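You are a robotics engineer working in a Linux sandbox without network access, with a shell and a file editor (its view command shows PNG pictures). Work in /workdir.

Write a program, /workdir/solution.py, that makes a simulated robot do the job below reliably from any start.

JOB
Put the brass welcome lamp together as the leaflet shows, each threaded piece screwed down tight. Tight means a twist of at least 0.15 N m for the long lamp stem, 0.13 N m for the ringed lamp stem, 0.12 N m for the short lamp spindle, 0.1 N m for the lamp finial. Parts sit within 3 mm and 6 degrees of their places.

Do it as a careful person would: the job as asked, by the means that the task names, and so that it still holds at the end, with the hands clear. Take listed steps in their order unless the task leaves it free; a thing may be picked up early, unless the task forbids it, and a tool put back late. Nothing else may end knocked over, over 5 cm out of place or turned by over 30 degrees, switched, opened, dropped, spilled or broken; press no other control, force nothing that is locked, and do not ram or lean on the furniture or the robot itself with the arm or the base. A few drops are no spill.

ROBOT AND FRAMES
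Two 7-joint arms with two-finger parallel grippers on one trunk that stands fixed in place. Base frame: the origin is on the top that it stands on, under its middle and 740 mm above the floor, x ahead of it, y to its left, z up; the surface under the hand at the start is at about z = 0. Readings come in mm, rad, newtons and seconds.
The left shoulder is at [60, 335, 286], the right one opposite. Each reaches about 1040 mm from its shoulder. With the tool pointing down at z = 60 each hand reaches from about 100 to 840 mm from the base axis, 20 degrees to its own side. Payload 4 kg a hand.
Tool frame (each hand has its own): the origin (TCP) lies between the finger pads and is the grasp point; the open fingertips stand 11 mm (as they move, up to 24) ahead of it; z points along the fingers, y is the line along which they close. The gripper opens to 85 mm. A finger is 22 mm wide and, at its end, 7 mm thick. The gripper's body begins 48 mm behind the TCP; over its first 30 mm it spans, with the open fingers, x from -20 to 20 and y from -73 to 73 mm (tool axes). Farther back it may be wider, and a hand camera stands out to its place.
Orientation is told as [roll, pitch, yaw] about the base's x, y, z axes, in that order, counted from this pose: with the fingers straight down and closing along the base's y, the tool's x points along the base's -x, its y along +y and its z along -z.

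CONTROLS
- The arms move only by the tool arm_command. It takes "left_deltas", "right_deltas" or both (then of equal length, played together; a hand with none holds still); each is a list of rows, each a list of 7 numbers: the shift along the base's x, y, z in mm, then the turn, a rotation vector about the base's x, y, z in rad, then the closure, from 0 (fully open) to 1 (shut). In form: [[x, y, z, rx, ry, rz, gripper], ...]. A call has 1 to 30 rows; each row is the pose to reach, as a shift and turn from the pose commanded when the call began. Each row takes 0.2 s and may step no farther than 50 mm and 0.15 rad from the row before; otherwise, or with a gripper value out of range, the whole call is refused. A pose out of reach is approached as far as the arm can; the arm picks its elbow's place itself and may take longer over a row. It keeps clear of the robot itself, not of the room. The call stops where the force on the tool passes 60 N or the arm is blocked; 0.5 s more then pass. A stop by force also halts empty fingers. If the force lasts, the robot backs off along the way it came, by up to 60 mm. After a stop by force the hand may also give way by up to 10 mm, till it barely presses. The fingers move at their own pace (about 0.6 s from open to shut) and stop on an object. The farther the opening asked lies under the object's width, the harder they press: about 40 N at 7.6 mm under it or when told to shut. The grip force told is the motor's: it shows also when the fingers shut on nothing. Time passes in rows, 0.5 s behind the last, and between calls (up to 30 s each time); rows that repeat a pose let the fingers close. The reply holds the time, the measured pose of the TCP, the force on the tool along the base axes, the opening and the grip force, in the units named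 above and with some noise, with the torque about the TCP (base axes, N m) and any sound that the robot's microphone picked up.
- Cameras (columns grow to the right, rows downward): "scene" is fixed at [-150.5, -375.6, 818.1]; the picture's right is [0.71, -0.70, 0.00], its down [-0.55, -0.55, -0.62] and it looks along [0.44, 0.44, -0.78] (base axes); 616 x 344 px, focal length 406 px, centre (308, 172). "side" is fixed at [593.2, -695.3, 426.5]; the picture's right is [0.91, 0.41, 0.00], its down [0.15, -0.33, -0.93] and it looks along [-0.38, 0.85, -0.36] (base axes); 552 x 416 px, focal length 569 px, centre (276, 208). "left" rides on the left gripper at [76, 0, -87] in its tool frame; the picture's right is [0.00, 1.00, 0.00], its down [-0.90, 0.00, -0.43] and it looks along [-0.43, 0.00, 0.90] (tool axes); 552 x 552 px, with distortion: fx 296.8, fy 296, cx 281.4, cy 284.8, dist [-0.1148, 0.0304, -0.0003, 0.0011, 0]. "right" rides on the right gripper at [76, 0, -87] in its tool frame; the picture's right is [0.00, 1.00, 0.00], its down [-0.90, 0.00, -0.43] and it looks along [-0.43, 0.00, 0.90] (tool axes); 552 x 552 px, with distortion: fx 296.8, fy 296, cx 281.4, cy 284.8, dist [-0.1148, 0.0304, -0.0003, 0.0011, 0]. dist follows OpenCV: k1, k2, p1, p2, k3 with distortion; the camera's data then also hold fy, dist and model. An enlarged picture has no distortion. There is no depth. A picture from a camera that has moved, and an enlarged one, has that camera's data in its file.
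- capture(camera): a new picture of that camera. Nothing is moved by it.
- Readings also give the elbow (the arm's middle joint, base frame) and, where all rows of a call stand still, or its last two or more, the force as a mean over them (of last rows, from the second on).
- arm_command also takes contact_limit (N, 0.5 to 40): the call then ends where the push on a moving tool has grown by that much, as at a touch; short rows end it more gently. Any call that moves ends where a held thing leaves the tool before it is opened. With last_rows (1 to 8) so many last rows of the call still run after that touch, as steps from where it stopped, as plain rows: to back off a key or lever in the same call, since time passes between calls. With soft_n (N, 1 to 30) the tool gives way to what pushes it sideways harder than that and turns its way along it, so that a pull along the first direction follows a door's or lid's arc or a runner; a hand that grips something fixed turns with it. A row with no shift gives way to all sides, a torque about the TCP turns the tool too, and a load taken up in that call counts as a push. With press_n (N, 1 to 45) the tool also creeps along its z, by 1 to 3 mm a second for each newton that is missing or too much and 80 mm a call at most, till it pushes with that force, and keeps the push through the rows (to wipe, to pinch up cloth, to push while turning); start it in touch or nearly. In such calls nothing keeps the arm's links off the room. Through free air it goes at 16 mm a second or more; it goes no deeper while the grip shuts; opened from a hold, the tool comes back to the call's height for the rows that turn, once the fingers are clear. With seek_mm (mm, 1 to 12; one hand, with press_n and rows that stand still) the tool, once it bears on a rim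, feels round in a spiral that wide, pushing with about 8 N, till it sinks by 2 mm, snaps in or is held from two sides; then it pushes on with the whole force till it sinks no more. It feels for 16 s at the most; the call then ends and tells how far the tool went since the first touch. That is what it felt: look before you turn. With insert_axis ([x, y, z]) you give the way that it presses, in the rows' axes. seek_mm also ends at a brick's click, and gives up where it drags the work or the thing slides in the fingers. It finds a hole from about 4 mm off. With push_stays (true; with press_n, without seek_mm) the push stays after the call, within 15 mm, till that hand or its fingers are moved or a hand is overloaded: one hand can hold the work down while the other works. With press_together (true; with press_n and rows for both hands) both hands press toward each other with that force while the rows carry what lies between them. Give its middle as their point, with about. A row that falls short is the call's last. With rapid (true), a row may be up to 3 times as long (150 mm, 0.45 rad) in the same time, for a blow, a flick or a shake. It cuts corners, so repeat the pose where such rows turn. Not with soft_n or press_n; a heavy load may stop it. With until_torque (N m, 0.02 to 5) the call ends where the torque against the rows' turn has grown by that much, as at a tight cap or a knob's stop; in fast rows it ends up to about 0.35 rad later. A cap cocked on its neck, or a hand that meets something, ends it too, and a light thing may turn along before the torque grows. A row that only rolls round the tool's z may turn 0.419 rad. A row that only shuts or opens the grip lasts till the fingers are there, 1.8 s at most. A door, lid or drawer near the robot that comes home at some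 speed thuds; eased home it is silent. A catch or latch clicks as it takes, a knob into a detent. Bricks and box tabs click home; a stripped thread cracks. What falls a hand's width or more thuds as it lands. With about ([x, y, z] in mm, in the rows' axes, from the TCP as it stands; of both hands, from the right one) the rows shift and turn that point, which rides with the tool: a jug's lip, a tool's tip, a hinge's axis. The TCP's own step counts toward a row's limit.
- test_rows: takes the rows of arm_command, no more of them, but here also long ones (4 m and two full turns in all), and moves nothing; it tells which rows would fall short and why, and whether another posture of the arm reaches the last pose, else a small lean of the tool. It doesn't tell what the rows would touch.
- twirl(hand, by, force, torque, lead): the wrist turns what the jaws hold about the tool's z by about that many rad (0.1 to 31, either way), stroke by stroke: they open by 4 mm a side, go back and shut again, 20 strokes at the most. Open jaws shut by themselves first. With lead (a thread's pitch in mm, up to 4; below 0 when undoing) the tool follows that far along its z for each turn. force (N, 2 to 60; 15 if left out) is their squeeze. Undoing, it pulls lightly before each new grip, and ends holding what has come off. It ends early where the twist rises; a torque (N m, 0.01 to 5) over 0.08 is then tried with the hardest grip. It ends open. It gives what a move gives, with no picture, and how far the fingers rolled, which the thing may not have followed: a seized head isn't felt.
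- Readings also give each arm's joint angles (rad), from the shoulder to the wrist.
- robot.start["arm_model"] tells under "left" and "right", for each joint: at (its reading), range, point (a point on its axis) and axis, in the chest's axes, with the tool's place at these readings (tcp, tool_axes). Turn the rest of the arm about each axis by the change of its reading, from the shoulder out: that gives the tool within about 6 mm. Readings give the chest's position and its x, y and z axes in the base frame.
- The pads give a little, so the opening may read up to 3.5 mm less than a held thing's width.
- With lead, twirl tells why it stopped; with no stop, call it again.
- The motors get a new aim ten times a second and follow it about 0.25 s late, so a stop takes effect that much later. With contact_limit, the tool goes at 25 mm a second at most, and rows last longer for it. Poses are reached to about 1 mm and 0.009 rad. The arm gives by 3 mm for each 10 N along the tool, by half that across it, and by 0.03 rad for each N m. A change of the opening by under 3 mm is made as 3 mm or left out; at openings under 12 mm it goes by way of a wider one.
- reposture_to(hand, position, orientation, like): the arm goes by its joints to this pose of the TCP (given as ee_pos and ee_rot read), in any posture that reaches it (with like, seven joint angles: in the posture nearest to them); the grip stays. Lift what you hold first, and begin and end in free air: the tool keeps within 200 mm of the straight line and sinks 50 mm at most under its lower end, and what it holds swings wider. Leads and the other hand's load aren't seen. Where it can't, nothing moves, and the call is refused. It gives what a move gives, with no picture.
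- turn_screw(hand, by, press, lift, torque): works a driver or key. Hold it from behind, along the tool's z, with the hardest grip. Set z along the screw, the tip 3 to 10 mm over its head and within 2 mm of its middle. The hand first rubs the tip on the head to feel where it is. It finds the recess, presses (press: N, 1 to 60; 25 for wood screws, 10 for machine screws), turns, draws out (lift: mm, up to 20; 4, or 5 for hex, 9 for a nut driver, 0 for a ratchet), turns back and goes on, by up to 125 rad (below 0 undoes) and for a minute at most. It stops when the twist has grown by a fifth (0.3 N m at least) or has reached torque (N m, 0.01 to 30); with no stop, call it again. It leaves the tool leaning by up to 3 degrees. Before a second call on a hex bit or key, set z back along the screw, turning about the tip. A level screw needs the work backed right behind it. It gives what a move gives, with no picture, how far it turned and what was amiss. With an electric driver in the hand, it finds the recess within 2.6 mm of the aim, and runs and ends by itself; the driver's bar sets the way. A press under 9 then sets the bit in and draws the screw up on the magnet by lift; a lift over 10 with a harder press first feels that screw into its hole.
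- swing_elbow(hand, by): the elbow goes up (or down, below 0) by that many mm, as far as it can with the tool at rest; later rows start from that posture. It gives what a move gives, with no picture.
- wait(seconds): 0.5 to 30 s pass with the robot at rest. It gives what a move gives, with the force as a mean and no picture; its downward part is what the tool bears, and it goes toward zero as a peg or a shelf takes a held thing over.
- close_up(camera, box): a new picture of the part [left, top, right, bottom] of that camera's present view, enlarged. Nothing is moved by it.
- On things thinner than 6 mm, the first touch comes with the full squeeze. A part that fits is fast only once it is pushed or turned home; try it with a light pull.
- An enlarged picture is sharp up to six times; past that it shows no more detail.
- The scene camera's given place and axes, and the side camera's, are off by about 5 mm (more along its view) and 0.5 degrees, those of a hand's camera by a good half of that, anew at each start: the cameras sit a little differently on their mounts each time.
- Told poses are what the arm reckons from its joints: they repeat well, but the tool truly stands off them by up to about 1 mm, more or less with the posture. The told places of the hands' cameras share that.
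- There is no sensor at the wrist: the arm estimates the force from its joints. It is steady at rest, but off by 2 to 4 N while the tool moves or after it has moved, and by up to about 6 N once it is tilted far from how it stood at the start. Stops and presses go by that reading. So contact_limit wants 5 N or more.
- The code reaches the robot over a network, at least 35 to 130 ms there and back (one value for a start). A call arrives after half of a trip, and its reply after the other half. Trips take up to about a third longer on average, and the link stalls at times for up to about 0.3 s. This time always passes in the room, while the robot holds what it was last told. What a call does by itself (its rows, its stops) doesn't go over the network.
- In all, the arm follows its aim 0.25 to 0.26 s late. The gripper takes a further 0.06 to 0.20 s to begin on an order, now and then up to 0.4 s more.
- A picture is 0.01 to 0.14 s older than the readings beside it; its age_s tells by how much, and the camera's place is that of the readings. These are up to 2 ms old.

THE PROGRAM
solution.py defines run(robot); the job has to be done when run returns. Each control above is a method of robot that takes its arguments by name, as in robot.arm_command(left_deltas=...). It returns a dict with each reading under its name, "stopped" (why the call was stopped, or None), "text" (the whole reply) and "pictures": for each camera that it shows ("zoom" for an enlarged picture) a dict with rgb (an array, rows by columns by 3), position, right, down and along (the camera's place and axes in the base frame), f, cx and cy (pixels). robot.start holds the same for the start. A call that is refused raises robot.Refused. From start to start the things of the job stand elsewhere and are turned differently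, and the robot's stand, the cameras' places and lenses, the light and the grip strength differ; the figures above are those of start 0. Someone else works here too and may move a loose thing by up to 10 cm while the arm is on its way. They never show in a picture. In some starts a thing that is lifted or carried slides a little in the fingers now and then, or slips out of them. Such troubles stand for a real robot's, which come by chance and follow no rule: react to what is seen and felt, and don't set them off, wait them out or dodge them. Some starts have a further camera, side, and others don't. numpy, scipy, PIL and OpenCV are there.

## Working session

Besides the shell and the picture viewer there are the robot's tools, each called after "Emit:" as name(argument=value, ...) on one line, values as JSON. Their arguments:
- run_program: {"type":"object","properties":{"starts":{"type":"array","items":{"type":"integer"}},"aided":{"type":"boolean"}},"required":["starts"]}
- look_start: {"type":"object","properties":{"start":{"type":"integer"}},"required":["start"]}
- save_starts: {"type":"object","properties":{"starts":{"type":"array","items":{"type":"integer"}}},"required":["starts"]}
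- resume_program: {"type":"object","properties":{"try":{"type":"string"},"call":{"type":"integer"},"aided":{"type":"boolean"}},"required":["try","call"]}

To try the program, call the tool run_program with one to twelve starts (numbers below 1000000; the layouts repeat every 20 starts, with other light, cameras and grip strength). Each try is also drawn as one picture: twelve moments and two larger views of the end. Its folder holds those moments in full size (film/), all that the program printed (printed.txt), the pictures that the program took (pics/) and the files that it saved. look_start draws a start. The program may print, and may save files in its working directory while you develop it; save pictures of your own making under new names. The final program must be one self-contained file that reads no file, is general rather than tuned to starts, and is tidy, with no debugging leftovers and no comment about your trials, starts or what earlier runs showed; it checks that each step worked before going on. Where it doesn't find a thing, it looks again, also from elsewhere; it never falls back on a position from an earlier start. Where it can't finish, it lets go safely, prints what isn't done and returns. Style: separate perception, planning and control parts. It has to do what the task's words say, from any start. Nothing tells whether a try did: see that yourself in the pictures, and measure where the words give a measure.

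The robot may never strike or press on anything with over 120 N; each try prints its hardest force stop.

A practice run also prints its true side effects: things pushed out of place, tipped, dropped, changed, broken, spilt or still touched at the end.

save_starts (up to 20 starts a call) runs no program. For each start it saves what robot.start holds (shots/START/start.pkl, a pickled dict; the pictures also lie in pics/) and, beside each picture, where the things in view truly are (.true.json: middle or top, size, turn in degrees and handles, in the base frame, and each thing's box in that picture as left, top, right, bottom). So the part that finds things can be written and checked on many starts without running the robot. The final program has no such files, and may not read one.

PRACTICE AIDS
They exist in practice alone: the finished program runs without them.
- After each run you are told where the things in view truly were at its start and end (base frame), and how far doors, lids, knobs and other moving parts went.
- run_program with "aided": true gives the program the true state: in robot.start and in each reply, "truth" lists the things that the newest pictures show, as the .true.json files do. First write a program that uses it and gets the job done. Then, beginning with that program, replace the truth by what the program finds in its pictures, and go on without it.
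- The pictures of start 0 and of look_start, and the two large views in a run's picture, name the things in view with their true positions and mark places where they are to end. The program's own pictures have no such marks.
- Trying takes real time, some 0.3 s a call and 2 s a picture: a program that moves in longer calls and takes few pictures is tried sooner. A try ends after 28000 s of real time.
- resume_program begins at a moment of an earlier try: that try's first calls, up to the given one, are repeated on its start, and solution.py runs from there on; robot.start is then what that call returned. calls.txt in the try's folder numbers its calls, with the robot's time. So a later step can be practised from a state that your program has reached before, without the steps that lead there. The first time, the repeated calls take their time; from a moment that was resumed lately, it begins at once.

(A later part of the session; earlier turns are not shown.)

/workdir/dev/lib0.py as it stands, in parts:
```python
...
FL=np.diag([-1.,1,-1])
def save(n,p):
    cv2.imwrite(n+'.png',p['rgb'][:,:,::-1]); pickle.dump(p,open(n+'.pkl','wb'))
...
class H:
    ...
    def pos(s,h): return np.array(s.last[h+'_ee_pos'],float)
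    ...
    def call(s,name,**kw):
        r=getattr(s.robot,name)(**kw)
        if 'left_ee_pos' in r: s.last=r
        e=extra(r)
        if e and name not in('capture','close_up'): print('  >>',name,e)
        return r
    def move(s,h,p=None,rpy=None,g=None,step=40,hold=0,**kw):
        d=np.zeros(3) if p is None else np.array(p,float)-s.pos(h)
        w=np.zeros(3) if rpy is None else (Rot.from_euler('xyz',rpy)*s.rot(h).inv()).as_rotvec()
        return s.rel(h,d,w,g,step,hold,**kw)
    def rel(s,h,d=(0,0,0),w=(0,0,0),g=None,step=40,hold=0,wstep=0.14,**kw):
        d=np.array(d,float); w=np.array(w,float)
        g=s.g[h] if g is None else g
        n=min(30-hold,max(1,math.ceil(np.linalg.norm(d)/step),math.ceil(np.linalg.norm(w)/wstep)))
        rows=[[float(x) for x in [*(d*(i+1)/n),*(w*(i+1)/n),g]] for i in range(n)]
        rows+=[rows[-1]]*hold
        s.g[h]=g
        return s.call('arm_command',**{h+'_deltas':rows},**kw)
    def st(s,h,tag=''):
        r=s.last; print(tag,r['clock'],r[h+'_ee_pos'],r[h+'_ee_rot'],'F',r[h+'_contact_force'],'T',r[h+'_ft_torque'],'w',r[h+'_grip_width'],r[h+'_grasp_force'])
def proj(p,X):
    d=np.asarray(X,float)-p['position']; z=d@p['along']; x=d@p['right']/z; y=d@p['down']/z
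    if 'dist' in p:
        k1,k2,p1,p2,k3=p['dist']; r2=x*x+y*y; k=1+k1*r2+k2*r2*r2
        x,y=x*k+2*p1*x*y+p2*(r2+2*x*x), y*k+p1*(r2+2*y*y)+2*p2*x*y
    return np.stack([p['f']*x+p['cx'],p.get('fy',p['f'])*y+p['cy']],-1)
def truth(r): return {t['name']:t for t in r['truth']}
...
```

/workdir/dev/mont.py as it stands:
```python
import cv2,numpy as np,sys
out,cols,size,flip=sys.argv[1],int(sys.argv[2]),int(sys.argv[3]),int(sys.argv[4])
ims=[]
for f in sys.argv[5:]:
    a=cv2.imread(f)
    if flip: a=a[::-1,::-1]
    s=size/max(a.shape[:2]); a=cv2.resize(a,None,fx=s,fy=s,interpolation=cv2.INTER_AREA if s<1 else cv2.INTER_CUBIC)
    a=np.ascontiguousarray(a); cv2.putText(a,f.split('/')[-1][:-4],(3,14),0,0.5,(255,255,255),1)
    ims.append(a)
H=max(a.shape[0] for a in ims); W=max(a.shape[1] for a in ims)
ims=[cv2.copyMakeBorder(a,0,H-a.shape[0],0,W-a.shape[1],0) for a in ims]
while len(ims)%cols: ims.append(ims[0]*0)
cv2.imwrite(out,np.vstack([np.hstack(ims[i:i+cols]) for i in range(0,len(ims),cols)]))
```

View /workdir/dev/v.png

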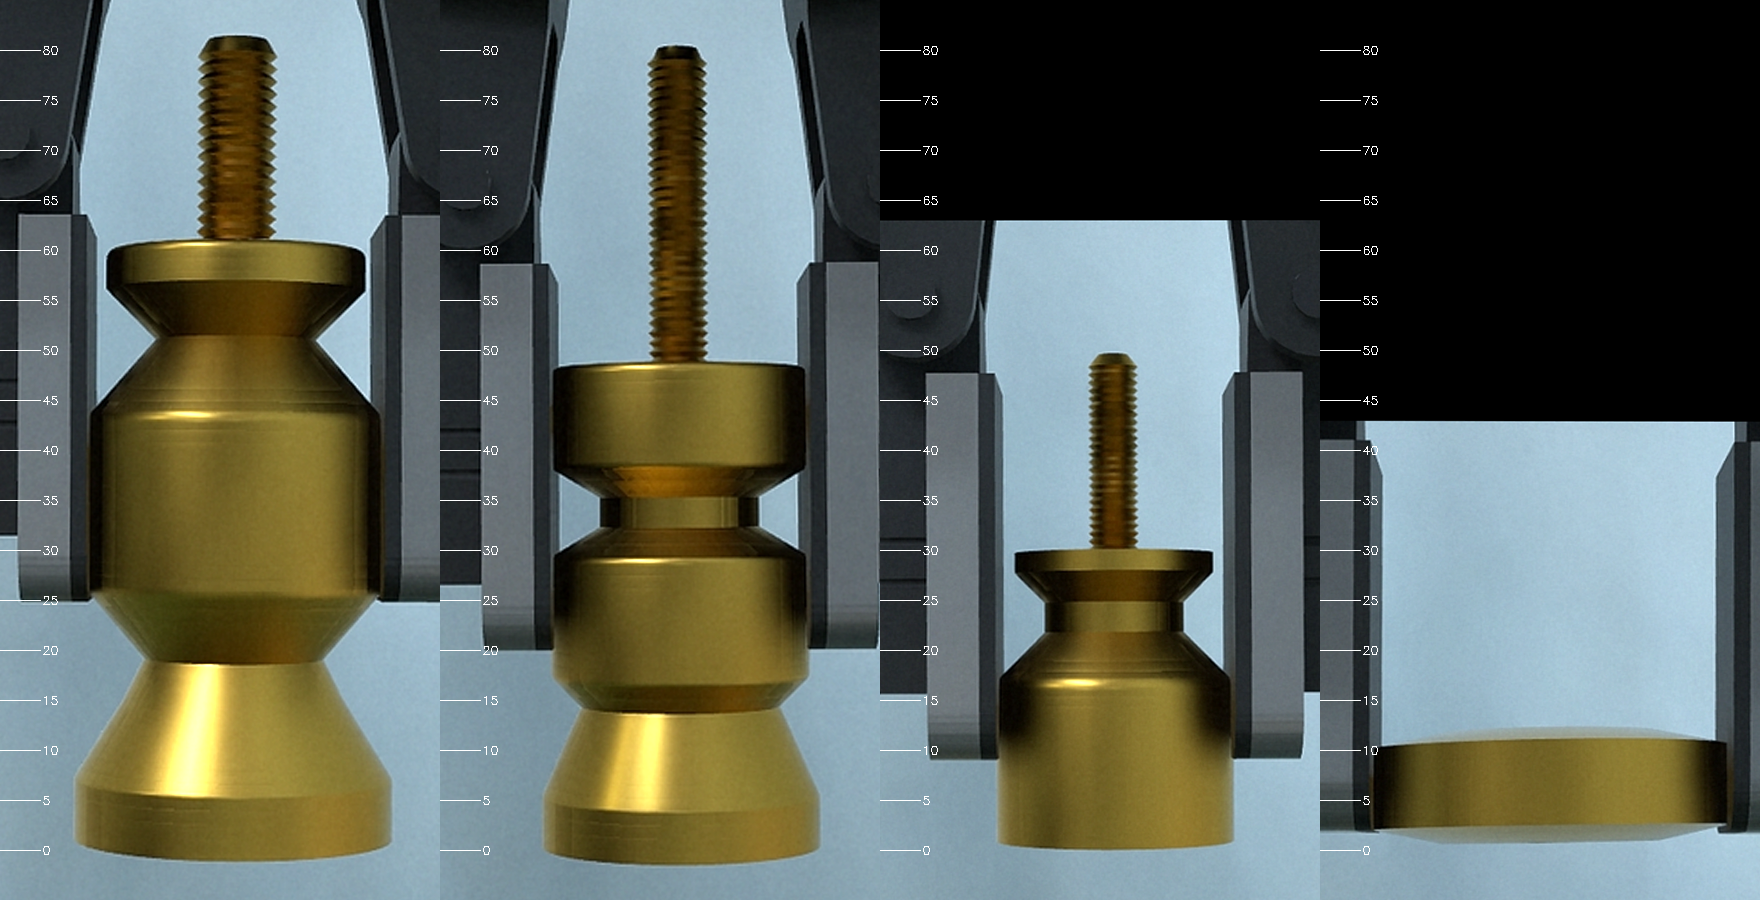

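```bash
cd /workdir
cat >> dev/lib0.py <<'E'
def fk(model,q,chest):
    T=np.eye(4); pts=[]
    for a,p,q0,qi in zip(model['axis'],model['point'],model['at'],q):
        a=np.array(a)/np.linalg.norm(a); p=np.array(p)
        pts.append(T[:3,:3]@p+T[:3,3]+chest)
        M=np.eye(4); M[:3,:3]=Rot.from_rotvec(a*(qi-q0)).as_matrix(); M[:3,3]=p-M[:3,:3]@p
        T=T@M
    return T[:3,:3]@model['tcp']+T[:3,3]+chest, T[:3,:3]@np.array(model['tool_axes']).T, np.array(pts)
E
python3 - <<'E'
import sys; sys.path.insert(0,'dev')
from lib0 import *
np.set_printoptions(precision=2,suppress=True)
for i in (0,4,13,19):
  s=pickle.load(open(f'shots/{i}/start.pkl','rb'))
  for h in('left','right'):
    m=s['arm_model'][h]
    for q in ([0,0,0,0,0,0,0],[0.3,0.4,0,1.5,0,np.pi-1.9,0.2])[:2 if i==0 else 1]:
        p,R,pts=fk(m,q,np.array(s['chest position']))
        print(i,h,q,p,Rot.from_matrix(R@FL).as_euler('xyz'),pts.round(0).tolist() if i==0 else '')
for i in range(20):
  s=pickle.load(open(f'shots/{i}/start.pkl','rb'))
  print(i,s['left_joint angles'],s['right_joint angles'])
E
```

```text
0 left [0, 0, 0, 0, 0, 0, 0] [  59.81  328.86 1330.54] [ 3.14 -0.    0.  ] [[60.0, 330.0, 158.0], [60.0, 336.0, 286.0], [60.0, 342.0, 496.0], [60.0, 335.0, 707.0], [60.0, 329.0, 915.0], [60.0, 329.0, 1021.0], [60.0, 329.0, 1189.0]]
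0 left [0.3, 0.4, 0, 1.5, 0, 1.2415926535897932, 0.2] [500.38 192.55 262.4 ] [0.   0.   2.64] [[60.0, 330.0, 158.0], [62.0, 335.0, 286.0], [142.0, 317.0, 480.0], [218.0, 287.0, 673.0], [405.0, 222.0, 606.0], [500.0, 193.0, 572.0], [500.0, 193.0, 404.0]]
0 right [0, 0, 0, 0, 0, 0, 0] [  59.91 -328.5  1330.57] [ 3.14 -0.    0.  ] [[60.0, -330.0, 158.0], [60.0, -335.0, 286.0], [60.0, -342.0, 496.0], [60.0, -335.0, 707.0], [60.0, -329.0, 915.0], [60.0, -329.0, 1021.0], [60.0, -329.0, 1189.0]]
0 right [0.3, 0.4, 0, 1.5, 0, 1.2415926535897932, 0.2] [ 500.26 -192.28  262.42] [-0.    0.   -2.64] [[60.0, -330.0, 158.0], [62.0, -335.0, 286.0], [142.0, -317.0, 480.0], [218.0, -287.0, 673.0], [405.0, -222.0, 606.0], [500.0, -192.0, 572.0], [500.0, -192.0, 404.0]]
4 left [0, 0, 0, 0, 0, 0, 0] [  60.15  328.51 1330.33] [ 3.14  0.   -0.  ] 
4 right [0, 0, 0, 0, 0, 0, 0] [  60.22 -328.87 1330.37] [ 3.14  0.   -0.  ] 
13 left [0, 0, 0, 0, 0, 0, 0] [  59.74  328.55 1330.44] [ 3.14 -0.   -0.  ] 
13 right [0, 0, 0, 0, 0, 0, 0] [  59.69 -328.61 1330.41] [ 3.14  0.   -0.  ] 
19 left [0, 0, 0, 0, 0, 0, 0] [  60.09  328.69 1330.39] [3.14 0.   0.  ] 
19 right [0, 0, 0, 0, 0, 0, 0] [  60.09 -328.6  1330.41] [-3.14  0.   -0.  ] 
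0 [-0.051, 0.12, -0.344, 1.78, 0.042, 1.25, 2.838] [0.4, 0.497, -0.349, 1.415, 0.171, 1.26, 2.381]
1 [-0.239, 0.466, 0.538, 1.381, -0.237, 1.358, -2.361] [0.81, 0.379, -0.023, 1.318, 0.007, 1.443, 2.309]
2 [1.958, -0.375, 1.358, 1.74, 0.37, 1.487, 2.494] [-0.157, 0.588, -0.812, 1.454, 0.433, 1.285, 2.447]
3 [-0.122, 0.403, -0.784, 1.665, 0.302, 1.199, 2.409] [-0.293, 0.553, -0.897, 1.522, 0.443, 1.278, 2.484]
4 [0.485, 0.419, 1.164, 1.737, -0.403, 1.258, -2.365] [0.794, 0.335, 0.012, 1.4, -0.005, 1.408, 2.36]
5 [0.712, 0.377, 1.208, 1.607, -0.358, 1.403, -2.613] [0.213, 0.459, -0.499, 1.541, 0.23, 1.201, 2.389]
6 [0.021, 0.363, -0.674, 1.428, 0.225, 1.428, 2.447] [-0.377, 0.574, -1.077, 1.438, 0.506, 1.426, 2.438]
7 [0.073, 0.414, -0.595, 1.607, 0.244, 1.196, 2.421] [-0.778, 0.738, -1.525, 1.695, 0.745, 1.449, 2.299]
8 [0.386, 0.656, -0.372, 0.834, 0.225, 1.681, 2.484] [-0.869, 0.785, -1.599, 1.773, 0.792, 1.445, 2.278]
9 [2.342, -0.853, 1.412, 1.684, 0.841, 1.613, 2.178] [0.197, 0.421, -0.52, 1.445, 0.209, 1.333, 2.412]
10 [0.463, 0.705, -0.307, 0.826, 0.197, 1.634, 2.454] [0.41, 0.501, 1.103, 1.389, -0.447, 1.513, -2.48]
11 [-0.26, 0.314, -0.511, 1.62, 0.161, 1.25, 2.861] [-0.312, 0.517, -0.892, 1.491, 0.405, 1.328, 2.527]
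12 [-0.953, 0.55, -1.785, 1.707, 0.539, 1.567, 2.269] [0.136, 0.379, -0.552, 1.435, 0.199, 1.382, 2.449]
13 [-0.562, 0.599, -1.29, 1.478, 0.576, 1.489, 2.419] [-0.166, 0.258, -0.712, 1.531, 0.169, 1.415, 2.585]
14 [-0.072, 0.396, -0.799, 1.489, 0.284, 1.377, 2.396] [-0.506, 0.471, -0.946, 1.669, 0.405, 1.211, 2.609]
15 [0.405, 0.693, -0.393, 0.873, 0.246, 1.611, 2.436] [0.007, 0.227, 0.606, 1.548, -0.131, 1.407, -2.532]
16 [0.197, 0.229, 0.639, 1.552, -0.138, 1.407, -2.69] [0.843, 0.398, 0.017, 1.398, -0.007, 1.347, 2.316]
17 [0.562, 0.4, 1.126, 1.531, -0.361, 1.44, -2.562] [0.66, 0.286, -0.11, 1.443, 0.031, 1.414, 2.368]
18 [0.054, 0.25, -0.461, 1.517, 0.112, 1.4, 2.62] [-0.211, 0.557, -0.831, 1.473, 0.417, 1.293, 2.482]
19 [-0.211, 0.024, 0.227, 1.703, -0.005, 1.415, -2.705] [0.84, 0.661, 0.061, 1.058, -0.035, 1.424, 2.358]
```

```bash
cd /workdir; cat >> dev/lib0.py <<'E'
def wrap(a): return (a+np.pi)%(2*np.pi)-np.pi
def planar(h,p,yaw):
    s=1 if h=='left' else -1
    d=np.array(p[:2])-[60,330*s]; az=np.arctan2(d[1],d[0]); r=np.hypot(*d); z=p[2]+309.6-286
    L=np.hypot(r,z); a,b=420.8,314.3
    q4=np.arccos((L*L-a*a-b*b)/(2*a*b)); q2=np.arctan2(r,z)-np.arctan2(b*np.sin(q4),a+b*np.cos(q4))
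    q1=-s*az; q7=wrap(s*(np.pi+az-yaw))
    return [float(x) for x in (q1,q2,0,q4,0,np.pi-q2-q4,q7)]
def azim(h,p):
    s=1 if h=='left' else -1
    return np.arctan2(p[1]-330*s,p[0]-60)
def repost(H_,h,p,yaw):
    return H_.call('reposture_to',hand=h,position=[float(x) for x in p],orientation=[0,0,float(wrap(yaw))],like=planar(h,p,yaw))
E
cat dev/lib0.py > solution.py; cat >> solution.py <<'E'
GZ={'lamp drip dish':28.5,'long lamp stem':42}
def go(h,hand,p,yaw,n=3,tol=0.3):
    for i in range(n):
        h.move(hand,p,[0,0,yaw])
        e=h.pos(hand)-p
        print('   go',i,e.round(1),h.last[hand+'_ee_rot'],h.last[hand+'_joint angles'])
        if np.abs(e).max()<tol: break
def run(robot):
    h=H(robot)
    T=truth(robot.start); hand='right'
    repost(h,'left',[320,390,400],np.pi); h.st('left'); print(h.last['left_joint angles'])
    repost(h,'right',[400,-150,300],np.pi); h.st('right'); print(h.last['right_joint angles'])
    Y=np.pi+0.8
    for n,seat,tip,w in (('lamp drip dish',35,60,0.4),('long lamp stem',51,60,0.4)):
        c=np.array(T[n]['centre'])
        go(h,hand,[c[0],c[1],200],Y,1)
        h.move(hand,[c[0],c[1],120],g=w)
        r=h.call('capture',camera=hand); T.update(truth(r)); c=np.array(T[n]['centre'])
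        go(h,hand,[c[0],c[1],GZ[n]+30],Y,1)
        go(h,hand,[c[0],c[1],GZ[n]],Y)
        h.move(hand,g=1); h.st(hand,n); off=c-h.pos(hand); off[1]=0
        h.move(hand,[c[0],c[1],200])
        f=np.array(T['lamp foot']['centre'])
        go(h,hand,[f[0],f[1],200],Y,1)
        r=h.call('capture',camera=hand); T.update(truth(r)); f=np.array(T['lamp foot']['centre'])
        go(h,hand,[f[0],f[1],tip+GZ[n]+4],Y)
        h.call('capture',camera=hand)
        h.st(hand,'above')
        h.rel(hand,[0,0,-(tip-seat)-8],step=2,contact_limit=6); h.st(hand,'down')
        h.call('wait',seconds=0.5); h.st(hand)
        r=h.call('capture',camera=hand); print([(t['name'],t['centre'],t['tilt']) for t in r['truth'] if t['name'] in (n,'lamp foot')])
        if 'stem' in n:
            for k in range(3):
                r=h.call('twirl',hand=hand,by=20,force=15,torque=0.25,lead=1.5); h.st(hand,'twirl'); print(list(r))
                r=h.call('capture',camera=hand); print([(t['name'],t['centre'],t['yaw'],t['tilt']) for t in r['truth'] if t['name'] in (n,'lamp foot')])
        h.move(hand,g=w)
        h.rel(hand,[0,0,120])
E
```

```text
(no output)
```

Emit:
run_program(starts=[3], aided=true)

```text
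start 3: the program ran to its end; ended at 160 s after 46 calls; force stops 0; side effects: none; picture: runs/007_start3/film.png
truly, at the start (base frame, mm): lamp foot middle [269.0, -48.0, 30.0], turned 47.0 degrees; lamp drip dish middle [159.0, 153.0, 8.0], turned 134.0 degrees; wide lamp collar middle [400.0, -85.0, 6.0], turned -32.0 degrees; lamp oil bowl middle [399.0, -361.0, 12.0], turned 101.0 degrees; small lamp collar middle [457.0, 107.0, 6.0], turned -59.0 degrees; long lamp stem middle [438.0, -209.0, 40.0], turned -23.0 degrees; ringed lamp stem middle [410.0, 25.0, 40.0], turned 117.0 degrees; short lamp spindle middle [496.0, -1.0, 25.0], turned 83.0 degrees; lamp finial middle [472.0, -70.0, 24.0], turned -93.0 degrees; lamp leaflet middle [654.0, -92.0, 133.0], turned -91.0 degrees; bell push module middle [360.0, -490.0, 17.0], turned -90.0 degrees; cover frame middle [455.0, -560.0, 4.0], turned -90.0 degrees; switch module middle [270.0, -490.0, 17.0], turned -90.0 degrees; pilot light module middle [360.0, -560.0, 16.0], turned -90.0 degrees
truly, at the end (base frame, mm): lamp foot middle [269.0, -48.0, 30.0], turned 43.0 degrees; lamp drip dish middle [269.0, -49.0, 43.0], turned 130.0 degrees; wide lamp collar middle [400.0, -85.0, 6.0], turned -32.0 degrees; lamp oil bowl middle [399.0, -361.0, 12.0], turned 101.0 degrees; small lamp collar middle [457.0, 107.0, 6.0], turned -59.0 degrees; long lamp stem middle [269.0, -48.0, 91.0], turned -41.0 degrees; ringed lamp stem middle [410.0, 25.0, 40.0], turned 117.0 degrees; short lamp spindle middle [496.0, -1.0, 25.0], turned 83.0 degrees; lamp finial middle [472.0, -70.0, 24.0], turned -93.0 degrees; lamp leaflet middle [654.0, -92.0, 133.0], turned -91.0 degrees
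 [0.0, 0.0, -2.339] F [-1.2, 1.1, -1.8] T [-0.11, -0.17, 0.2] w 29.6 43.9
 56.5 [269.3, -47.4, 97.6] [0.0, 0.0, -2.337] F [-2.9, 2.4, -2.2] T [-0.11, -0.17, 0.18] w 29.6 43.9
[('lamp foot', [269.0, -48.0, 30.0], 0), ('long lamp stem', [269.0, -48.0, 96.0], 0)]
  >> twirl ['fingers rolled: 16.406', 'strokes: 6']
twirl 120.8 [269.1, -48.0, 94.1] [0.01, 0.002, 0.1] F [-2.8, 0.2, 1.0] T [-0.08, -0.42, 0.1] w 44.4 0.1
['stopped', 'text', 'clock', 'left_ee_pos', 'left_ee_rot', 'left_contact_force', 'left_mean force', 'left_ft_torque', 'left_grip_width', 'left_grasp_force', 'left_joint angles', 'left_elbow', 'right_ee_pos', 'right_ee_rot', 'right_contact_force', 'right_mean force', 'right_ft_torque', 'right_grip_width', 'right_grasp_force', 'right_joint angles', 'right_elbow', 'chest position', 'chest axes', 'fingers rolled', 'strokes', 'truth', 'pictures']
[('lamp foot', [269.0, -48.0, 30.0], 47.0, 0), ('long lamp stem', [269.0, -48.0, 92.0], 115.0, 0)]
  >> twirl ['fingers rolled: 2.496', 'strokes: 3', 'stopped: the twist at the wrist rose to the torque asked for']
twirl 146.4 [269.1, -48.0, 93.8] [-0.005, -0.007, 1.653] F [-3.7, 1.6, 1.0] T [-0.28, -0.53, 0.03] w 44.1 0.1
['stopped', 'text', 'clock', 'left_ee_pos', 'left_ee_rot', 'left_contact_force', 'left_mean force', 'left_ft_torque', 'left_grip_width', 'left_grasp_force', 'left_joint angles', 'left_elbow', 'right_ee_pos', 'right_ee_rot', 'right_contact_force', 'right_mean force', 'right_ft_torque', 'right_grip_width', 'right_grasp_force', 'right_joint angles', 'right_elbow', 'chest position', 'chest axes', 'fingers rolled', 'strokes', 'truth', 'pictures']
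[('lamp foot', [269.0, -48.0, 30.0], 45.0, 0), ('long lamp stem', [269.0, -48.0, 91.0], -38.0, 0)]
  >> twirl ['fingers rolled: 0.017', 'strokes: 2', 'stopped: the twist at the wrist rose to the torque asked for']
twirl 157.9 [268.7, -47.8, 93.6] [0.0, -0.007, 1.632] F [-1.6, 0.1, 1.7] T [-0.01, -0.14, -0.01] w 44.1 0.0
['stopped', 'text', 'clock', 'left_ee_pos', 'left_ee_rot', 'left_contact_force', 'left_mean force', 'left_ft_torque', 'left_grip_width', 'left_grasp_force', 'left_joint angles', 'left_elbow', 'right_ee_pos', 'right_ee_rot', 'right_contact_force', 'right_mean force', 'right_ft_torque', 'right_grip_width', 'right_grasp_force', 'right_joint angles', 'right_elbow', 'chest position', 'chest axes', 'fingers rolled', 'strokes', 'truth', 'pictures']
[('lamp foot', [269.0, -48.0, 30.0], 43.0, 0), ('long lamp stem', [269.0, -48.0, 91.0], -41.0, 0)]
```

```bash
cd /workdir; head -42 runs/007_start3/printed.txt | cut -c1-260; cat runs/007_start3/calls.txt | tr '\n' ';'
```

```text
 7.0 [319.9, 389.5, 399.9] [-0.005, 0.002, 3.138] F [1.5, 0.4, 0.2] T [0.04, -0.01, 0.0] w 85.3 0.1
[-0.262, -0.115, -0.031, 1.667, 0.0, 1.587, 0.236]
 16.3 [400.3, -149.8, 299.6] [0.002, 0.002, -3.138] F [-1.1, 0.6, 0.4] T [-0.1, -0.22, -0.11] w 85.3 0.0
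[0.443, 0.202, -0.052, 1.656, 0.014, 1.285, -0.494]
   go 0 [-0.6 -0.6  0.1] [-0.002, -0.002, -2.344] [1.154, 0.555, -0.339, 1.497, 0.192, 1.124, -0.73]
   go 0 [0.  0.5 0.7] [0.0, -0.002, -2.342] [1.194, 0.754, -0.272, 1.66, 0.267, 0.766, -0.791]
   go 0 [-0.3 -0.7 -0.6] [0.0, -0.002, -2.342] [1.206, 0.806, -0.251, 1.679, 0.283, 0.693, -0.805]
   go 1 [ 0.7 -0.3  0. ] [-0.002, 0.0, -2.342] [1.206, 0.806, -0.253, 1.677, 0.283, 0.695, -0.803]
   go 2 [0.  1.  0.3] [-0.002, 0.0, -2.342] [1.208, 0.806, -0.253, 1.674, 0.283, 0.696, -0.805]
lamp drip dish 24.9 [158.9, 153.8, 28.6] [0.0, 0.0, -2.342] F [-0.7, -1.1, -0.7] T [0.11, -0.13, 0.01] w 28.7 43.5
   go 0 [-0.5  0.   0.6] [0.003, 0.005, -2.342] [0.682, 0.248, -0.305, 1.963, 0.096, 0.939, -0.236]
   go 0 [ 0.5 -0.8 -0.3] [0.0, 0.002, -2.34] [0.737, 0.461, -0.251, 2.121, 0.201, 0.581, -0.33]
   go 1 [-0.3  0.5 -0.3] [-0.003, 0.002, -2.341] [0.735, 0.461, -0.253, 2.119, 0.197, 0.581, -0.328]
   go 2 [ 0.5 -0.1  0.4] [0.003, 0.002, -2.34] [0.744, 0.459, -0.248, 2.117, 0.204, 0.586, -0.337]
above 31.2 [269.5, -48.1, 92.9] [0.003, 0.002, -2.34] F [-0.3, -0.1, 0.9] T [-0.06, -0.14, 0.03] w 28.7 43.8
  >> arm_command ["stopped in row 17 (right hand): the force on the tool changed by as much as was asked; the commanded pose now lies on the row's line, as far along as the tool got"]
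down 35.4 [269.4, -47.4, 63.7] [0.003, 0.002, -2.34] F [0.7, -0.1, 2.2] T [0.03, 0.11, 0.07] w 28.7 43.8
 36.5 [269.5, -47.4, 63.7] [0.003, 0.0, -2.34] F [0.2, -0.2, 2.3] T [0.04, 0.06, 0.07] w 28.7 43.9
[('lamp foot', [269.0, -48.0, 30.0], 0), ('lamp drip dish', [269.0, -48.0, 43.0], 0)]
   go 0 [-0.8  0.6  0.5] [0.002, -0.005, -2.346] [0.18, 0.339, -0.173, 1.822, 0.072, 0.991, 0.414]
   go 0 [-0.2 -0.6 -0.4] [-0.002, 0.0, -2.348] [0.204, 0.565, -0.138, 1.991, 0.129, 0.593, 0.365]
   go 0 [0.4 0.7 0.7] [-0.001, 0.0, -2.337] [0.218, 0.63, -0.124, 2.009, 0.147, 0.511, 0.356]
   go 1 [ 0.1 -0.8 -0.3] [-0.001, 0.002, -2.339] [0.215, 0.632, -0.124, 2.014, 0.148, 0.504, 0.358]
   go 2 [ 0.4  0.7 -0.2] [-0.001, 0.0, -2.337] [0.22, 0.632, -0.124, 2.012, 0.148, 0.506, 0.354]
long lamp stem 48.4 [438.1, -208.2, 42.1] [0.002, 0.001, -2.344] F [-2.1, -1.9, 2.0] T [0.4, -0.17, 0.02] w 29.6 43.5
   go 0 [-0.1  0.1 -0.1] [-0.001, 0.002, -2.339] [0.649, 0.255, -0.34, 1.962, 0.103, 0.941, -0.237]
   go 0 [ 0.1 -0.2  0. ] [0.0, 0.0, -2.339] [0.709, 0.433, -0.288, 2.103, 0.202, 0.63, -0.332]
above 53.3 [269.1, -48.2, 106.0] [0.0, 0.0, -2.339] F [-1.1, -1.0, -2.8] T [0.06, -0.15, 0.14] w 29.6 43.9
  >> arm_command ["stopped in row 7 (right hand): the force on the tool changed by as much as was asked; the commanded pose now lies on the row's line, as far along as the tool got"]
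down 55.4 [269.3, -47.4, 97.6] [0.0, 0.0, -2.339] F [-1.2, 1.1, -1.8] T [-0.11, -0.17, 0.2] w 29.6 43.9
 56.5 [269.3, -47.4, 97.6] [0.0, 0.0, -2.337] F [-2.9, 2.4, -2.2] T [-0.11, -0.17, 0.18] w 29.6 43.9
[('lamp foot', [269.0, -48.0, 30.0], 0), ('long lamp stem', [269.0, -48.0, 96.0], 0)]
  >> twirl ['fingers rolled: 16.406', 'strokes: 6']
twirl 120.8 [269.1, -48.0, 94.1] [0.01, 0.002, 0.1] F [-2.8, 0.2, 1.0] T [-0.08, -0.42, 0.1] w 44.4 0.1
['stopped', 'text', 'clock', 'left_ee_pos', 'left_ee_rot', 'left_contact_force', 'left_mean force', 'left_ft_torque', 'left_grip_width', 'left_grasp_force', 'left_joint angles', 'left_elbow', 'right_ee_pos', 'right_ee_rot', 'right_contact_force', 'right_mean f
[('lamp foot', [269.0, -48.0, 30.0], 47.0, 0), ('long lamp stem', [269.0, -48.0, 92.0], 115.0, 0)]
  >> twirl ['fingers rolled: 2.496', 'strokes: 3', 'stopped: the twist at the wrist rose to the torque asked for']
twirl 146.4 [269.1, -48.0, 93.8] [-0.005, -0.007, 1.653] F [-3.7, 1.6, 1.0] T [-0.28, -0.53, 0.03] w 44.1 0.1
['stopped', 'text', 'clock', 'left_ee_pos', 'left_ee_rot', 'left_contact_force', 'left_mean force', 'left_ft_torque', 'left_grip_width', 'left_grasp_force', 'left_joint angles', 'left_elbow', 'right_ee_pos', 'right_ee_rot', 'right_contact_force', 'right_mean f
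[('lamp foot', [269.0, -48.0, 30.0], 45.0, 0), ('long lamp stem', [269.0, -48.0, 91.0], -38.0, 0)]
  >> twirl ['fingers rolled: 0.017', 'strokes: 2', 'stopped: the twist at the wrist rose to the torque asked for']
twirl 157.9 [268.7, -47.8, 93.6] [0.0, -0.007, 1.632] F [-1.6, 0.1, 1.7] T [-0.01, -0.14, -0.01] w 44.1 0.0
1 7.0 s reposture_to;2 16.3 s reposture_to;3 19.1 s arm_command;4 20.3 s arm_command;5 20.4 s capture;6 21.4 s arm_command;7 22.2 s arm_command;8 23.1 s arm_command;9 23.9 s arm_command;10 24.9 s arm_command;11 26.5 s arm_command;12 28.3 s arm_command;13 28.3 s capture;14 29.6 s arm_command;15 30.4 s arm_command;16 31.2 s arm_command;17 31.3 s capture;18 35.4 s arm_command;19 36.5 s wait;20 36.6 s capture;21 37.8 s arm_command;22 39.1 s arm_command;23 41.6 s arm_command;24 43.6 s arm_command;25 43.7 s capture;26 44.9 s arm_command;27 45.7 s arm_command;28 46.5 s arm_command;29 47.3 s arm_command;30 48.4 s arm_command;31 50.0 s arm_command;32 51.9 s arm_command;33 52.1 s capture;34 53.3 s arm_command;35 53.4 s capture;36 55.4 s arm_command;37 56.5 s wait;38 56.6 s capture;39 120.8 s twirl;40 120.9 s capture;41 146.4 s twirl;42 146.6 s capture;43 157.9 s twirl;44 158.0 s capture;45 159.0 s arm_command;46 160.3 s arm_command;
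```

View /workdir/runs/007_start3/film.png

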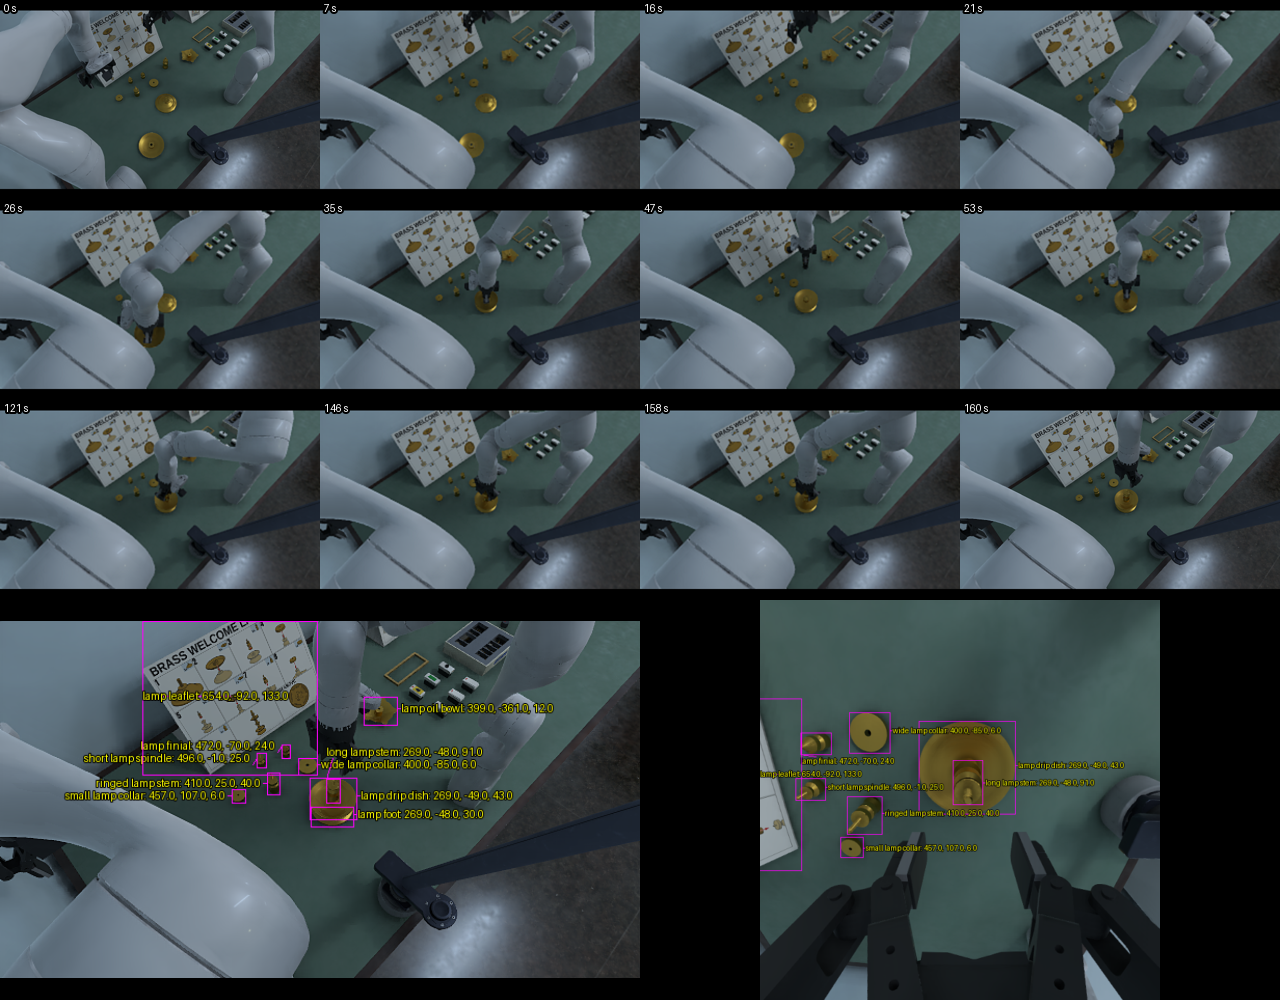

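```bash
cd /workdir; cat dev/lib0.py > solution.py; cat >> solution.py <<'E'
def tr(h,hand):
    r=h.call('capture',camera='scene'); print('      ',[(t['name'],t['centre'],t['yaw'],t['tilt']) for t in r['truth'] if t['name'] in ('long lamp stem','lamp foot')])
def run(robot):
    h=H(robot); hand='right'
    r=h.call('wait',seconds=0.5); print(r['right_joint angles'],r['right_elbow'],r['right_mean force'])
    h.g[hand]=1-44/85
    for w in (0.3,-0.3):
      for k in range(3):
        h.rel(hand,w=[0,0,w/3],hold=3); print('free',w,h.last['right_ft_torque'],h.last['right_ee_rot'])
    h.rel(hand,g=1,hold=3); h.st(hand,'grip')
    for k in range(10):
        h.rel(hand,w=[0,0,-0.02],hold=3); print(k,h.last['right_ft_torque'],h.last['right_ee_rot'],h.last['right_mean force'])
    tr(h,hand)
    h.rel(hand,w=[0,0,-0.3],wstep=0.02,hold=3); h.st(hand); tr(h,hand)
    for N in (10,25,40):
        h.rel(hand,w=[0,0,-0.3],wstep=0.02,hold=3,press_n=N); h.st(hand,f'press {N}'); tr(h,hand)
E
```

```text
(no output)
```

Emit:
resume_program(try="007_start3", call=44, aided=true)

```text
start 3: the program ran to its end; ended at 200 s after 27 calls; force stops 0; side effects: wl lower is still touched; picture: runs/008_start3/film.png
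truly, at the start (base frame, mm): lamp foot middle [269.0, -48.0, 30.0], turned 47.0 degrees; lamp drip dish middle [159.0, 153.0, 8.0], turned 134.0 degrees; wide lamp collar middle [400.0, -85.0, 6.0], turned -32.0 degrees; lamp oil bowl middle [399.0, -361.0, 12.0], turned 101.0 degrees; small lamp collar middle [457.0, 107.0, 6.0], turned -59.0 degrees; long lamp stem middle [438.0, -209.0, 40.0], turned -23.0 degrees; ringed lamp stem middle [410.0, 25.0, 40.0], turned 117.0 degrees; short lamp spindle middle [496.0, -1.0, 25.0], turned 83.0 degrees; lamp finial middle [472.0, -70.0, 24.0], turned -93.0 degrees; lamp leaflet middle [654.0, -92.0, 133.0], turned -91.0 degrees; bell push module middle [360.0, -490.0, 17.0], turned -90.0 degrees; cover frame middle [455.0, -560.0, 4.0], turned -90.0 degrees; switch module middle [270.0, -490.0, 17.0], turned -90.0 degrees; pilot light module middle [360.0, -560.0, 16.0], turned -90.0 degrees
truly, at the end (base frame, mm): lamp foot middle [271.0, -45.0, 30.0], turned 21.0 degrees; lamp drip dish middle [271.0, -45.0, 43.0], turned 107.0 degrees; wide lamp collar middle [400.0, -85.0, 6.0], turned -32.0 degrees; lamp oil bowl middle [399.0, -361.0, 12.0], turned 101.0 degrees; small lamp collar middle [457.0, 107.0, 6.0], turned -59.0 degrees; long lamp stem middle [270.0, -45.0, 91.0], turned -75.0 degrees; ringed lamp stem middle [410.0, 25.0, 40.0], turned 117.0 degrees; short lamp spindle middle [496.0, -1.0, 25.0], turned 83.0 degrees; lamp finial middle [472.0, -70.0, 24.0], turned -93.0 degrees; lamp leaflet middle [654.0, -92.0, 133.0], turned -91.0 degrees
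[1.431, 0.499, 0.681, 2.147, -0.524, 0.656, -1.895] [95.2, -128.2, 653.1] [-1.71, 0.03, 1.79]
free 0.3 [-0.14, -0.43, -0.02] [0.0, -0.007, 1.735]
free 0.3 [-0.17, -0.16, 0.05] [0.0, -0.005, 1.836]
free 0.3 [-0.01, -0.12, 0.08] [0.002, -0.005, 1.935]
free -0.3 [-0.06, -0.09, 0.11] [0.0, -0.005, 1.834]
free -0.3 [-0.04, -0.15, 0.07] [0.0, -0.005, 1.735]
free -0.3 [-0.25, -0.14, 0.13] [0.0, -0.005, 1.634]
grip 169.2 [268.5, -47.6, 93.7] [0.002, -0.005, 1.635] F [-2.0, 1.6, 3.4] T [-0.23, -0.69, 0.29] w 28.7 44.1
0 [-0.18, -0.78, 0.3] [0.0, -0.005, 1.62] [-1.74, 1.06, 1.61]
1 [-0.22, -0.82, -0.01] [0.002, -0.007, 1.597] [-1.8, 0.79, 2.02]
2 [-0.26, 0.39, 0.02] [0.002, -0.007, 1.581] [0.19, 1.21, 2.16]
3 [0.09, -0.39, 0.33] [0.002, -0.007, 1.557] [0.33, 0.98, 2.88]
4 [-0.27, -0.1, -0.1] [0.0, -0.005, 1.543] [-0.78, 1.27, 2.59]
5 [0.04, 0.08, -0.17] [0.0, -0.006, 1.52] [-0.25, 1.09, 3.05]
6 [-0.07, -0.44, 0.32] [0.0, -0.007, 1.503] [1.54, 1.4, 1.66]
7 [0.41, -0.19, 0.42] [0.0, -0.005, 1.478] [-0.09, -0.67, 0.8]
8 [-0.02, -0.19, 0.45] [0.0, -0.005, 1.461] [-0.28, -0.19, 0.65]
9 [0.18, -0.38, 0.45] [0.0, -0.007, 1.438] [-0.24, 0.8, -0.07]
       [('lamp foot', [269.0, -48.0, 30.0], 38.0, 0), ('long lamp stem', [269.0, -48.0, 91.0], -51.0, 0)]
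 187.3 [268.6, -47.1, 93.1] [0.0, -0.005, 1.138] F [-0.3, 0.3, 0.6] T [0.24, 0.22, 0.24] w 29.3 44.4
       [('lamp foot', [269.0, -48.0, 30.0], 26.0, 0), ('long lamp stem', [269.0, -48.0, 91.0], -67.0, 0)]
press 10 191.6 [269.6, -46.4, 92.5] [0.0, -0.012, 0.85] F [-2.1, 1.2, 10.5] T [-0.13, -0.56, 0.61] w 29.6 44.2
       [('lamp foot', [269.0, -47.0, 30.0], 25.0, 0), ('long lamp stem', [269.0, -47.0, 91.0], -69.0, 0)]
press 25 196.0 [270.3, -46.2, 89.5] [0.003, -0.014, 0.555] F [-2.7, -2.7, 26.0] T [-0.14, -0.29, 0.89] w 29.3 44.0
       [('lamp foot', [269.0, -47.0, 30.0], 25.0, 0), ('long lamp stem', [269.0, -47.0, 91.0], -70.0, 0)]
press 40 200.2 [274.2, -44.2, 82.8] [0.009, -0.012, 0.234] F [-3.5, 7.4, 30.2] T [-0.89, -0.73, 0.36] w 29.6 44.1
       [('lamp foot', [271.0, -44.0, 30.0], 21.0, 0), ('long lamp stem', [271.0, -44.0, 91.0], -75.0, 0)]
```

```bash
cd /workdir
cat dev/lib0.py > solution.py; cat >> solution.py <<'E'
S=[('lamp drip dish',28.5,35,60,0.45,0),('long lamp stem',42,51,60,0.45,1.5),('wide lamp collar',22.5,111,131,0.2,0),('ringed lamp stem',40,123,131,0.45,1.25),
 ('lamp oil bowl',31,171,203,0.55,0),('short lamp spindle',27,194,203,0.5,1.0),('small lamp collar',24.5,223,243,0.35,0),('lamp finial',27,234,243,0.5,0.8)]
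def go(h,hand,p,yaw,n=1,tol=0.4):
    for i in range(n):
        h.move(hand,p,[0,0,yaw])
        if np.abs(h.pos(hand)-p).max()<tol: break
def run(robot):
    h=H(robot)
    T=truth(robot.start); hand='right'
    repost(h,'left',[320,390,400],np.pi)
    repost(h,'right',[400,-150,340],np.pi)
    Y=np.pi+0.8
    for n,gz,seat,tip,w,lead in S:
        c=np.array(T[n]['centre']); Z=max(200,tip+gz+50)
        repost(h,hand,[c[0],c[1],Z],Y)
        h.move(hand,[c[0],c[1],120],g=w)
        r=h.call('capture',camera=hand); T.update(truth(r)); c=np.array(T[n]['centre'])
        go(h,hand,[c[0],c[1],gz+30],Y,1)
        go(h,hand,[c[0],c[1],gz],Y,2)
        h.move(hand,g=1); h.st(hand,n)
        h.move(hand,[c[0],c[1],Z])
        f=np.array(T['lamp foot']['centre'])
        go(h,hand,[f[0],f[1],Z],Y,1)
        r=h.call('capture',camera=hand); T.update(truth(r)); f=np.array(T['lamp foot']['centre'])
        go(h,hand,[f[0],f[1],tip+gz+4],Y,3)
        h.call('capture',camera=hand)
        h.rel(hand,[0,0,-(tip-seat)-8],step=2,contact_limit=6); h.st(hand,'down'); print('  bottom at',h.pos(hand)[2]-gz,'seat',seat)
        if lead:
            stops=0
            for k in range(9):
                r=h.call('twirl',hand=hand,by=7,force=15,torque=0.3,lead=lead); print('   ',r['stopped'],r['clock'],r['right_ee_pos'],r['right_ee_rot'],r['right_joint angles'],r['right_elbow'])
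                if 'rose' in r['text']: stops+=1
                if stops==2: break
        r=h.call('capture',camera='side'); print([(t['name'],t['centre'],t['yaw'],t['tilt']) for t in r['truth'] if t['name'] in (n,'lamp foot')])
        h.move(hand,g=w)
        h.rel(hand,[0,0,100])
    h.move(hand,[400,-300,380])
    r=h.call('capture',camera='side'); p=r['pictures']['side']
    for k,z in enumerate((60,150,240)):
        c=proj(p,[f[0],f[1],z]); save(f'end{k}',robot.close_up(camera='side',box=[int(c[0]-48),int(c[1]-36),int(c[0]+48),int(c[1]+36)])['pictures']['zoom'])
E
```

```text
(no output)
```

Emit:
run_program(starts=[3], aided=true)

```text
start 3: the program ran to its end; ended at 510 s after 170 calls; force stops 0; side effects: none; picture: runs/009_start3/film.png
truly, at the start (base frame, mm): lamp foot middle [269.0, -48.0, 30.0], turned 47.0 degrees; lamp drip dish middle [159.0, 153.0, 8.0], turned 134.0 degrees; wide lamp collar middle [400.0, -85.0, 6.0], turned -32.0 degrees; lamp oil bowl middle [399.0, -361.0, 12.0], turned 101.0 degrees; small lamp collar middle [457.0, 107.0, 6.0], turned -59.0 degrees; long lamp stem middle [438.0, -209.0, 40.0], turned -23.0 degrees; ringed lamp stem middle [410.0, 25.0, 40.0], turned 117.0 degrees; short lamp spindle middle [496.0, -1.0, 25.0], turned 83.0 degrees; lamp finial middle [472.0, -70.0, 24.0], turned -93.0 degrees; lamp leaflet middle [654.0, -92.0, 133.0], turned -91.0 degrees; bell push module middle [360.0, -490.0, 17.0], turned -90.0 degrees; cover frame middle [455.0, -560.0, 4.0], turned -90.0 degrees; switch module middle [270.0, -490.0, 17.0], turned -90.0 degrees; pilot light module middle [360.0, -560.0, 16.0], turned -90.0 degrees
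truly, at the end (base frame, mm): lamp foot middle [267.0, -49.0, 30.0], turned 42.0 degrees; lamp drip dish middle [267.0, -50.0, 43.0], turned 129.0 degrees; wide lamp collar middle [266.0, -50.0, 116.0], turned -28.0 degrees; lamp oil bowl middle [263.0, -53.0, 182.0], turned -52.0 degrees; small lamp collar middle [267.0, -49.0, 201.0], turned -70.0 degrees; long lamp stem middle [267.0, -49.0, 91.0], turned -44.0 degrees; ringed lamp stem middle [267.0, -49.0, 162.0], turned -102.0 degrees; short lamp spindle middle [256.0, -86.0, 194.0], turned -59.0 degrees; lamp finial middle [57.0, -179.0, 12.0], turned -94.0 degrees; bell push module middle [360.0, -490.0, 17.0], turned -90.0 degrees; switch module middle [270.0, -490.0, 17.0], turned -90.0 degrees; lamp leaflet middle [654.0, -92.0, 133.0], turned -91.0 degrees; pilot light module middle [360.0, -560.0, 16.0], turned -90.0 degrees
7] w 22.9 43.4
  bottom at 230.0 seat 234
  >> twirl ['heard: thud', 'fingers rolled: 5.76', 'strokes: 3', 'stopped: the grip shut on nothing']
    the grip shut on nothing 487.2 [268.3, -49.2, 255.1] [-0.005, -0.007, -1.817] [0.62, 0.185, -0.361, 1.845, 0.068, 1.133, 0.319] [124.9, -290.9, 700.1]
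  >> twirl ['fingers rolled: 0.0', 'strokes: 0', 'stopped: the jaws are shut, and hold nothing']
    the jaws are shut, and hold nothing 489.3 [268.3, -49.2, 255.1] [-0.005, -0.007, -1.817] [0.62, 0.185, -0.361, 1.845, 0.068, 1.133, 0.319] [124.9, -290.9, 700.1]
  >> twirl ['fingers rolled: 0.0', 'strokes: 0', 'stopped: the jaws are shut, and hold nothing']
    the jaws are shut, and hold nothing 491.4 [268.3, -49.2, 255.1] [-0.005, -0.007, -1.817] [0.62, 0.185, -0.361, 1.845, 0.068, 1.133, 0.319] [124.9, -290.9, 700.1]
  >> twirl ['fingers rolled: 0.0', 'strokes: 0', 'stopped: the jaws are shut, and hold nothing']
    the jaws are shut, and hold nothing 493.5 [268.3, -49.2, 255.1] [-0.005, -0.007, -1.817] [0.62, 0.185, -0.361, 1.845, 0.068, 1.133, 0.319] [124.9, -290.9, 700.1]
  >> twirl ['fingers rolled: 0.0', 'strokes: 0', 'stopped: the jaws are shut, and hold nothing']
    the jaws are shut, and hold nothing 495.6 [268.3, -49.2, 255.1] [-0.005, -0.007, -1.817] [0.62, 0.185, -0.361, 1.845, 0.068, 1.133, 0.319] [124.9, -290.9, 700.1]
  >> twirl ['fingers rolled: 0.0', 'strokes: 0', 'stopped: the jaws are shut, and hold nothing']
    the jaws are shut, and hold nothing 497.9 [268.3, -49.2, 255.1] [-0.005, -0.007, -1.817] [0.62, 0.185, -0.361, 1.845, 0.068, 1.133, 0.319] [124.9, -290.9, 700.1]
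  >> twirl ['fingers rolled: 0.0', 'strokes: 0', 'stopped: the jaws are shut, and hold nothing']
    the jaws are shut, and hold nothing 499.9 [268.3, -49.2, 255.1] [-0.005, -0.007, -1.817] [0.62, 0.185, -0.361, 1.845, 0.068, 1.133, 0.319] [124.9, -290.9, 700.1]
  >> twirl ['fingers rolled: 0.0', 'strokes: 0', 'stopped: the jaws are shut, and hold nothing']
    the jaws are shut, and hold nothing 502.0 [268.3, -49.2, 255.1] [-0.005, -0.007, -1.817] [0.62, 0.185, -0.361, 1.845, 0.068, 1.133, 0.319] [124.9, -290.9, 700.1]
  >> twirl ['fingers rolled: 0.0', 'strokes: 0', 'stopped: the jaws are shut, and hold nothing']
    the jaws are shut, and hold nothing 504.1 [268.3, -49.2, 255.1] [-0.005, -0.007, -1.817] [0.62, 0.185, -0.361, 1.845, 0.068, 1.133, 0.319] [124.9, -290.9, 700.1]
[('lamp foot', [267.0, -49.0, 30.0], 42.0, 0), ('lamp finial', [57.0, -179.0, 12.0], -94.0, 88)]
```

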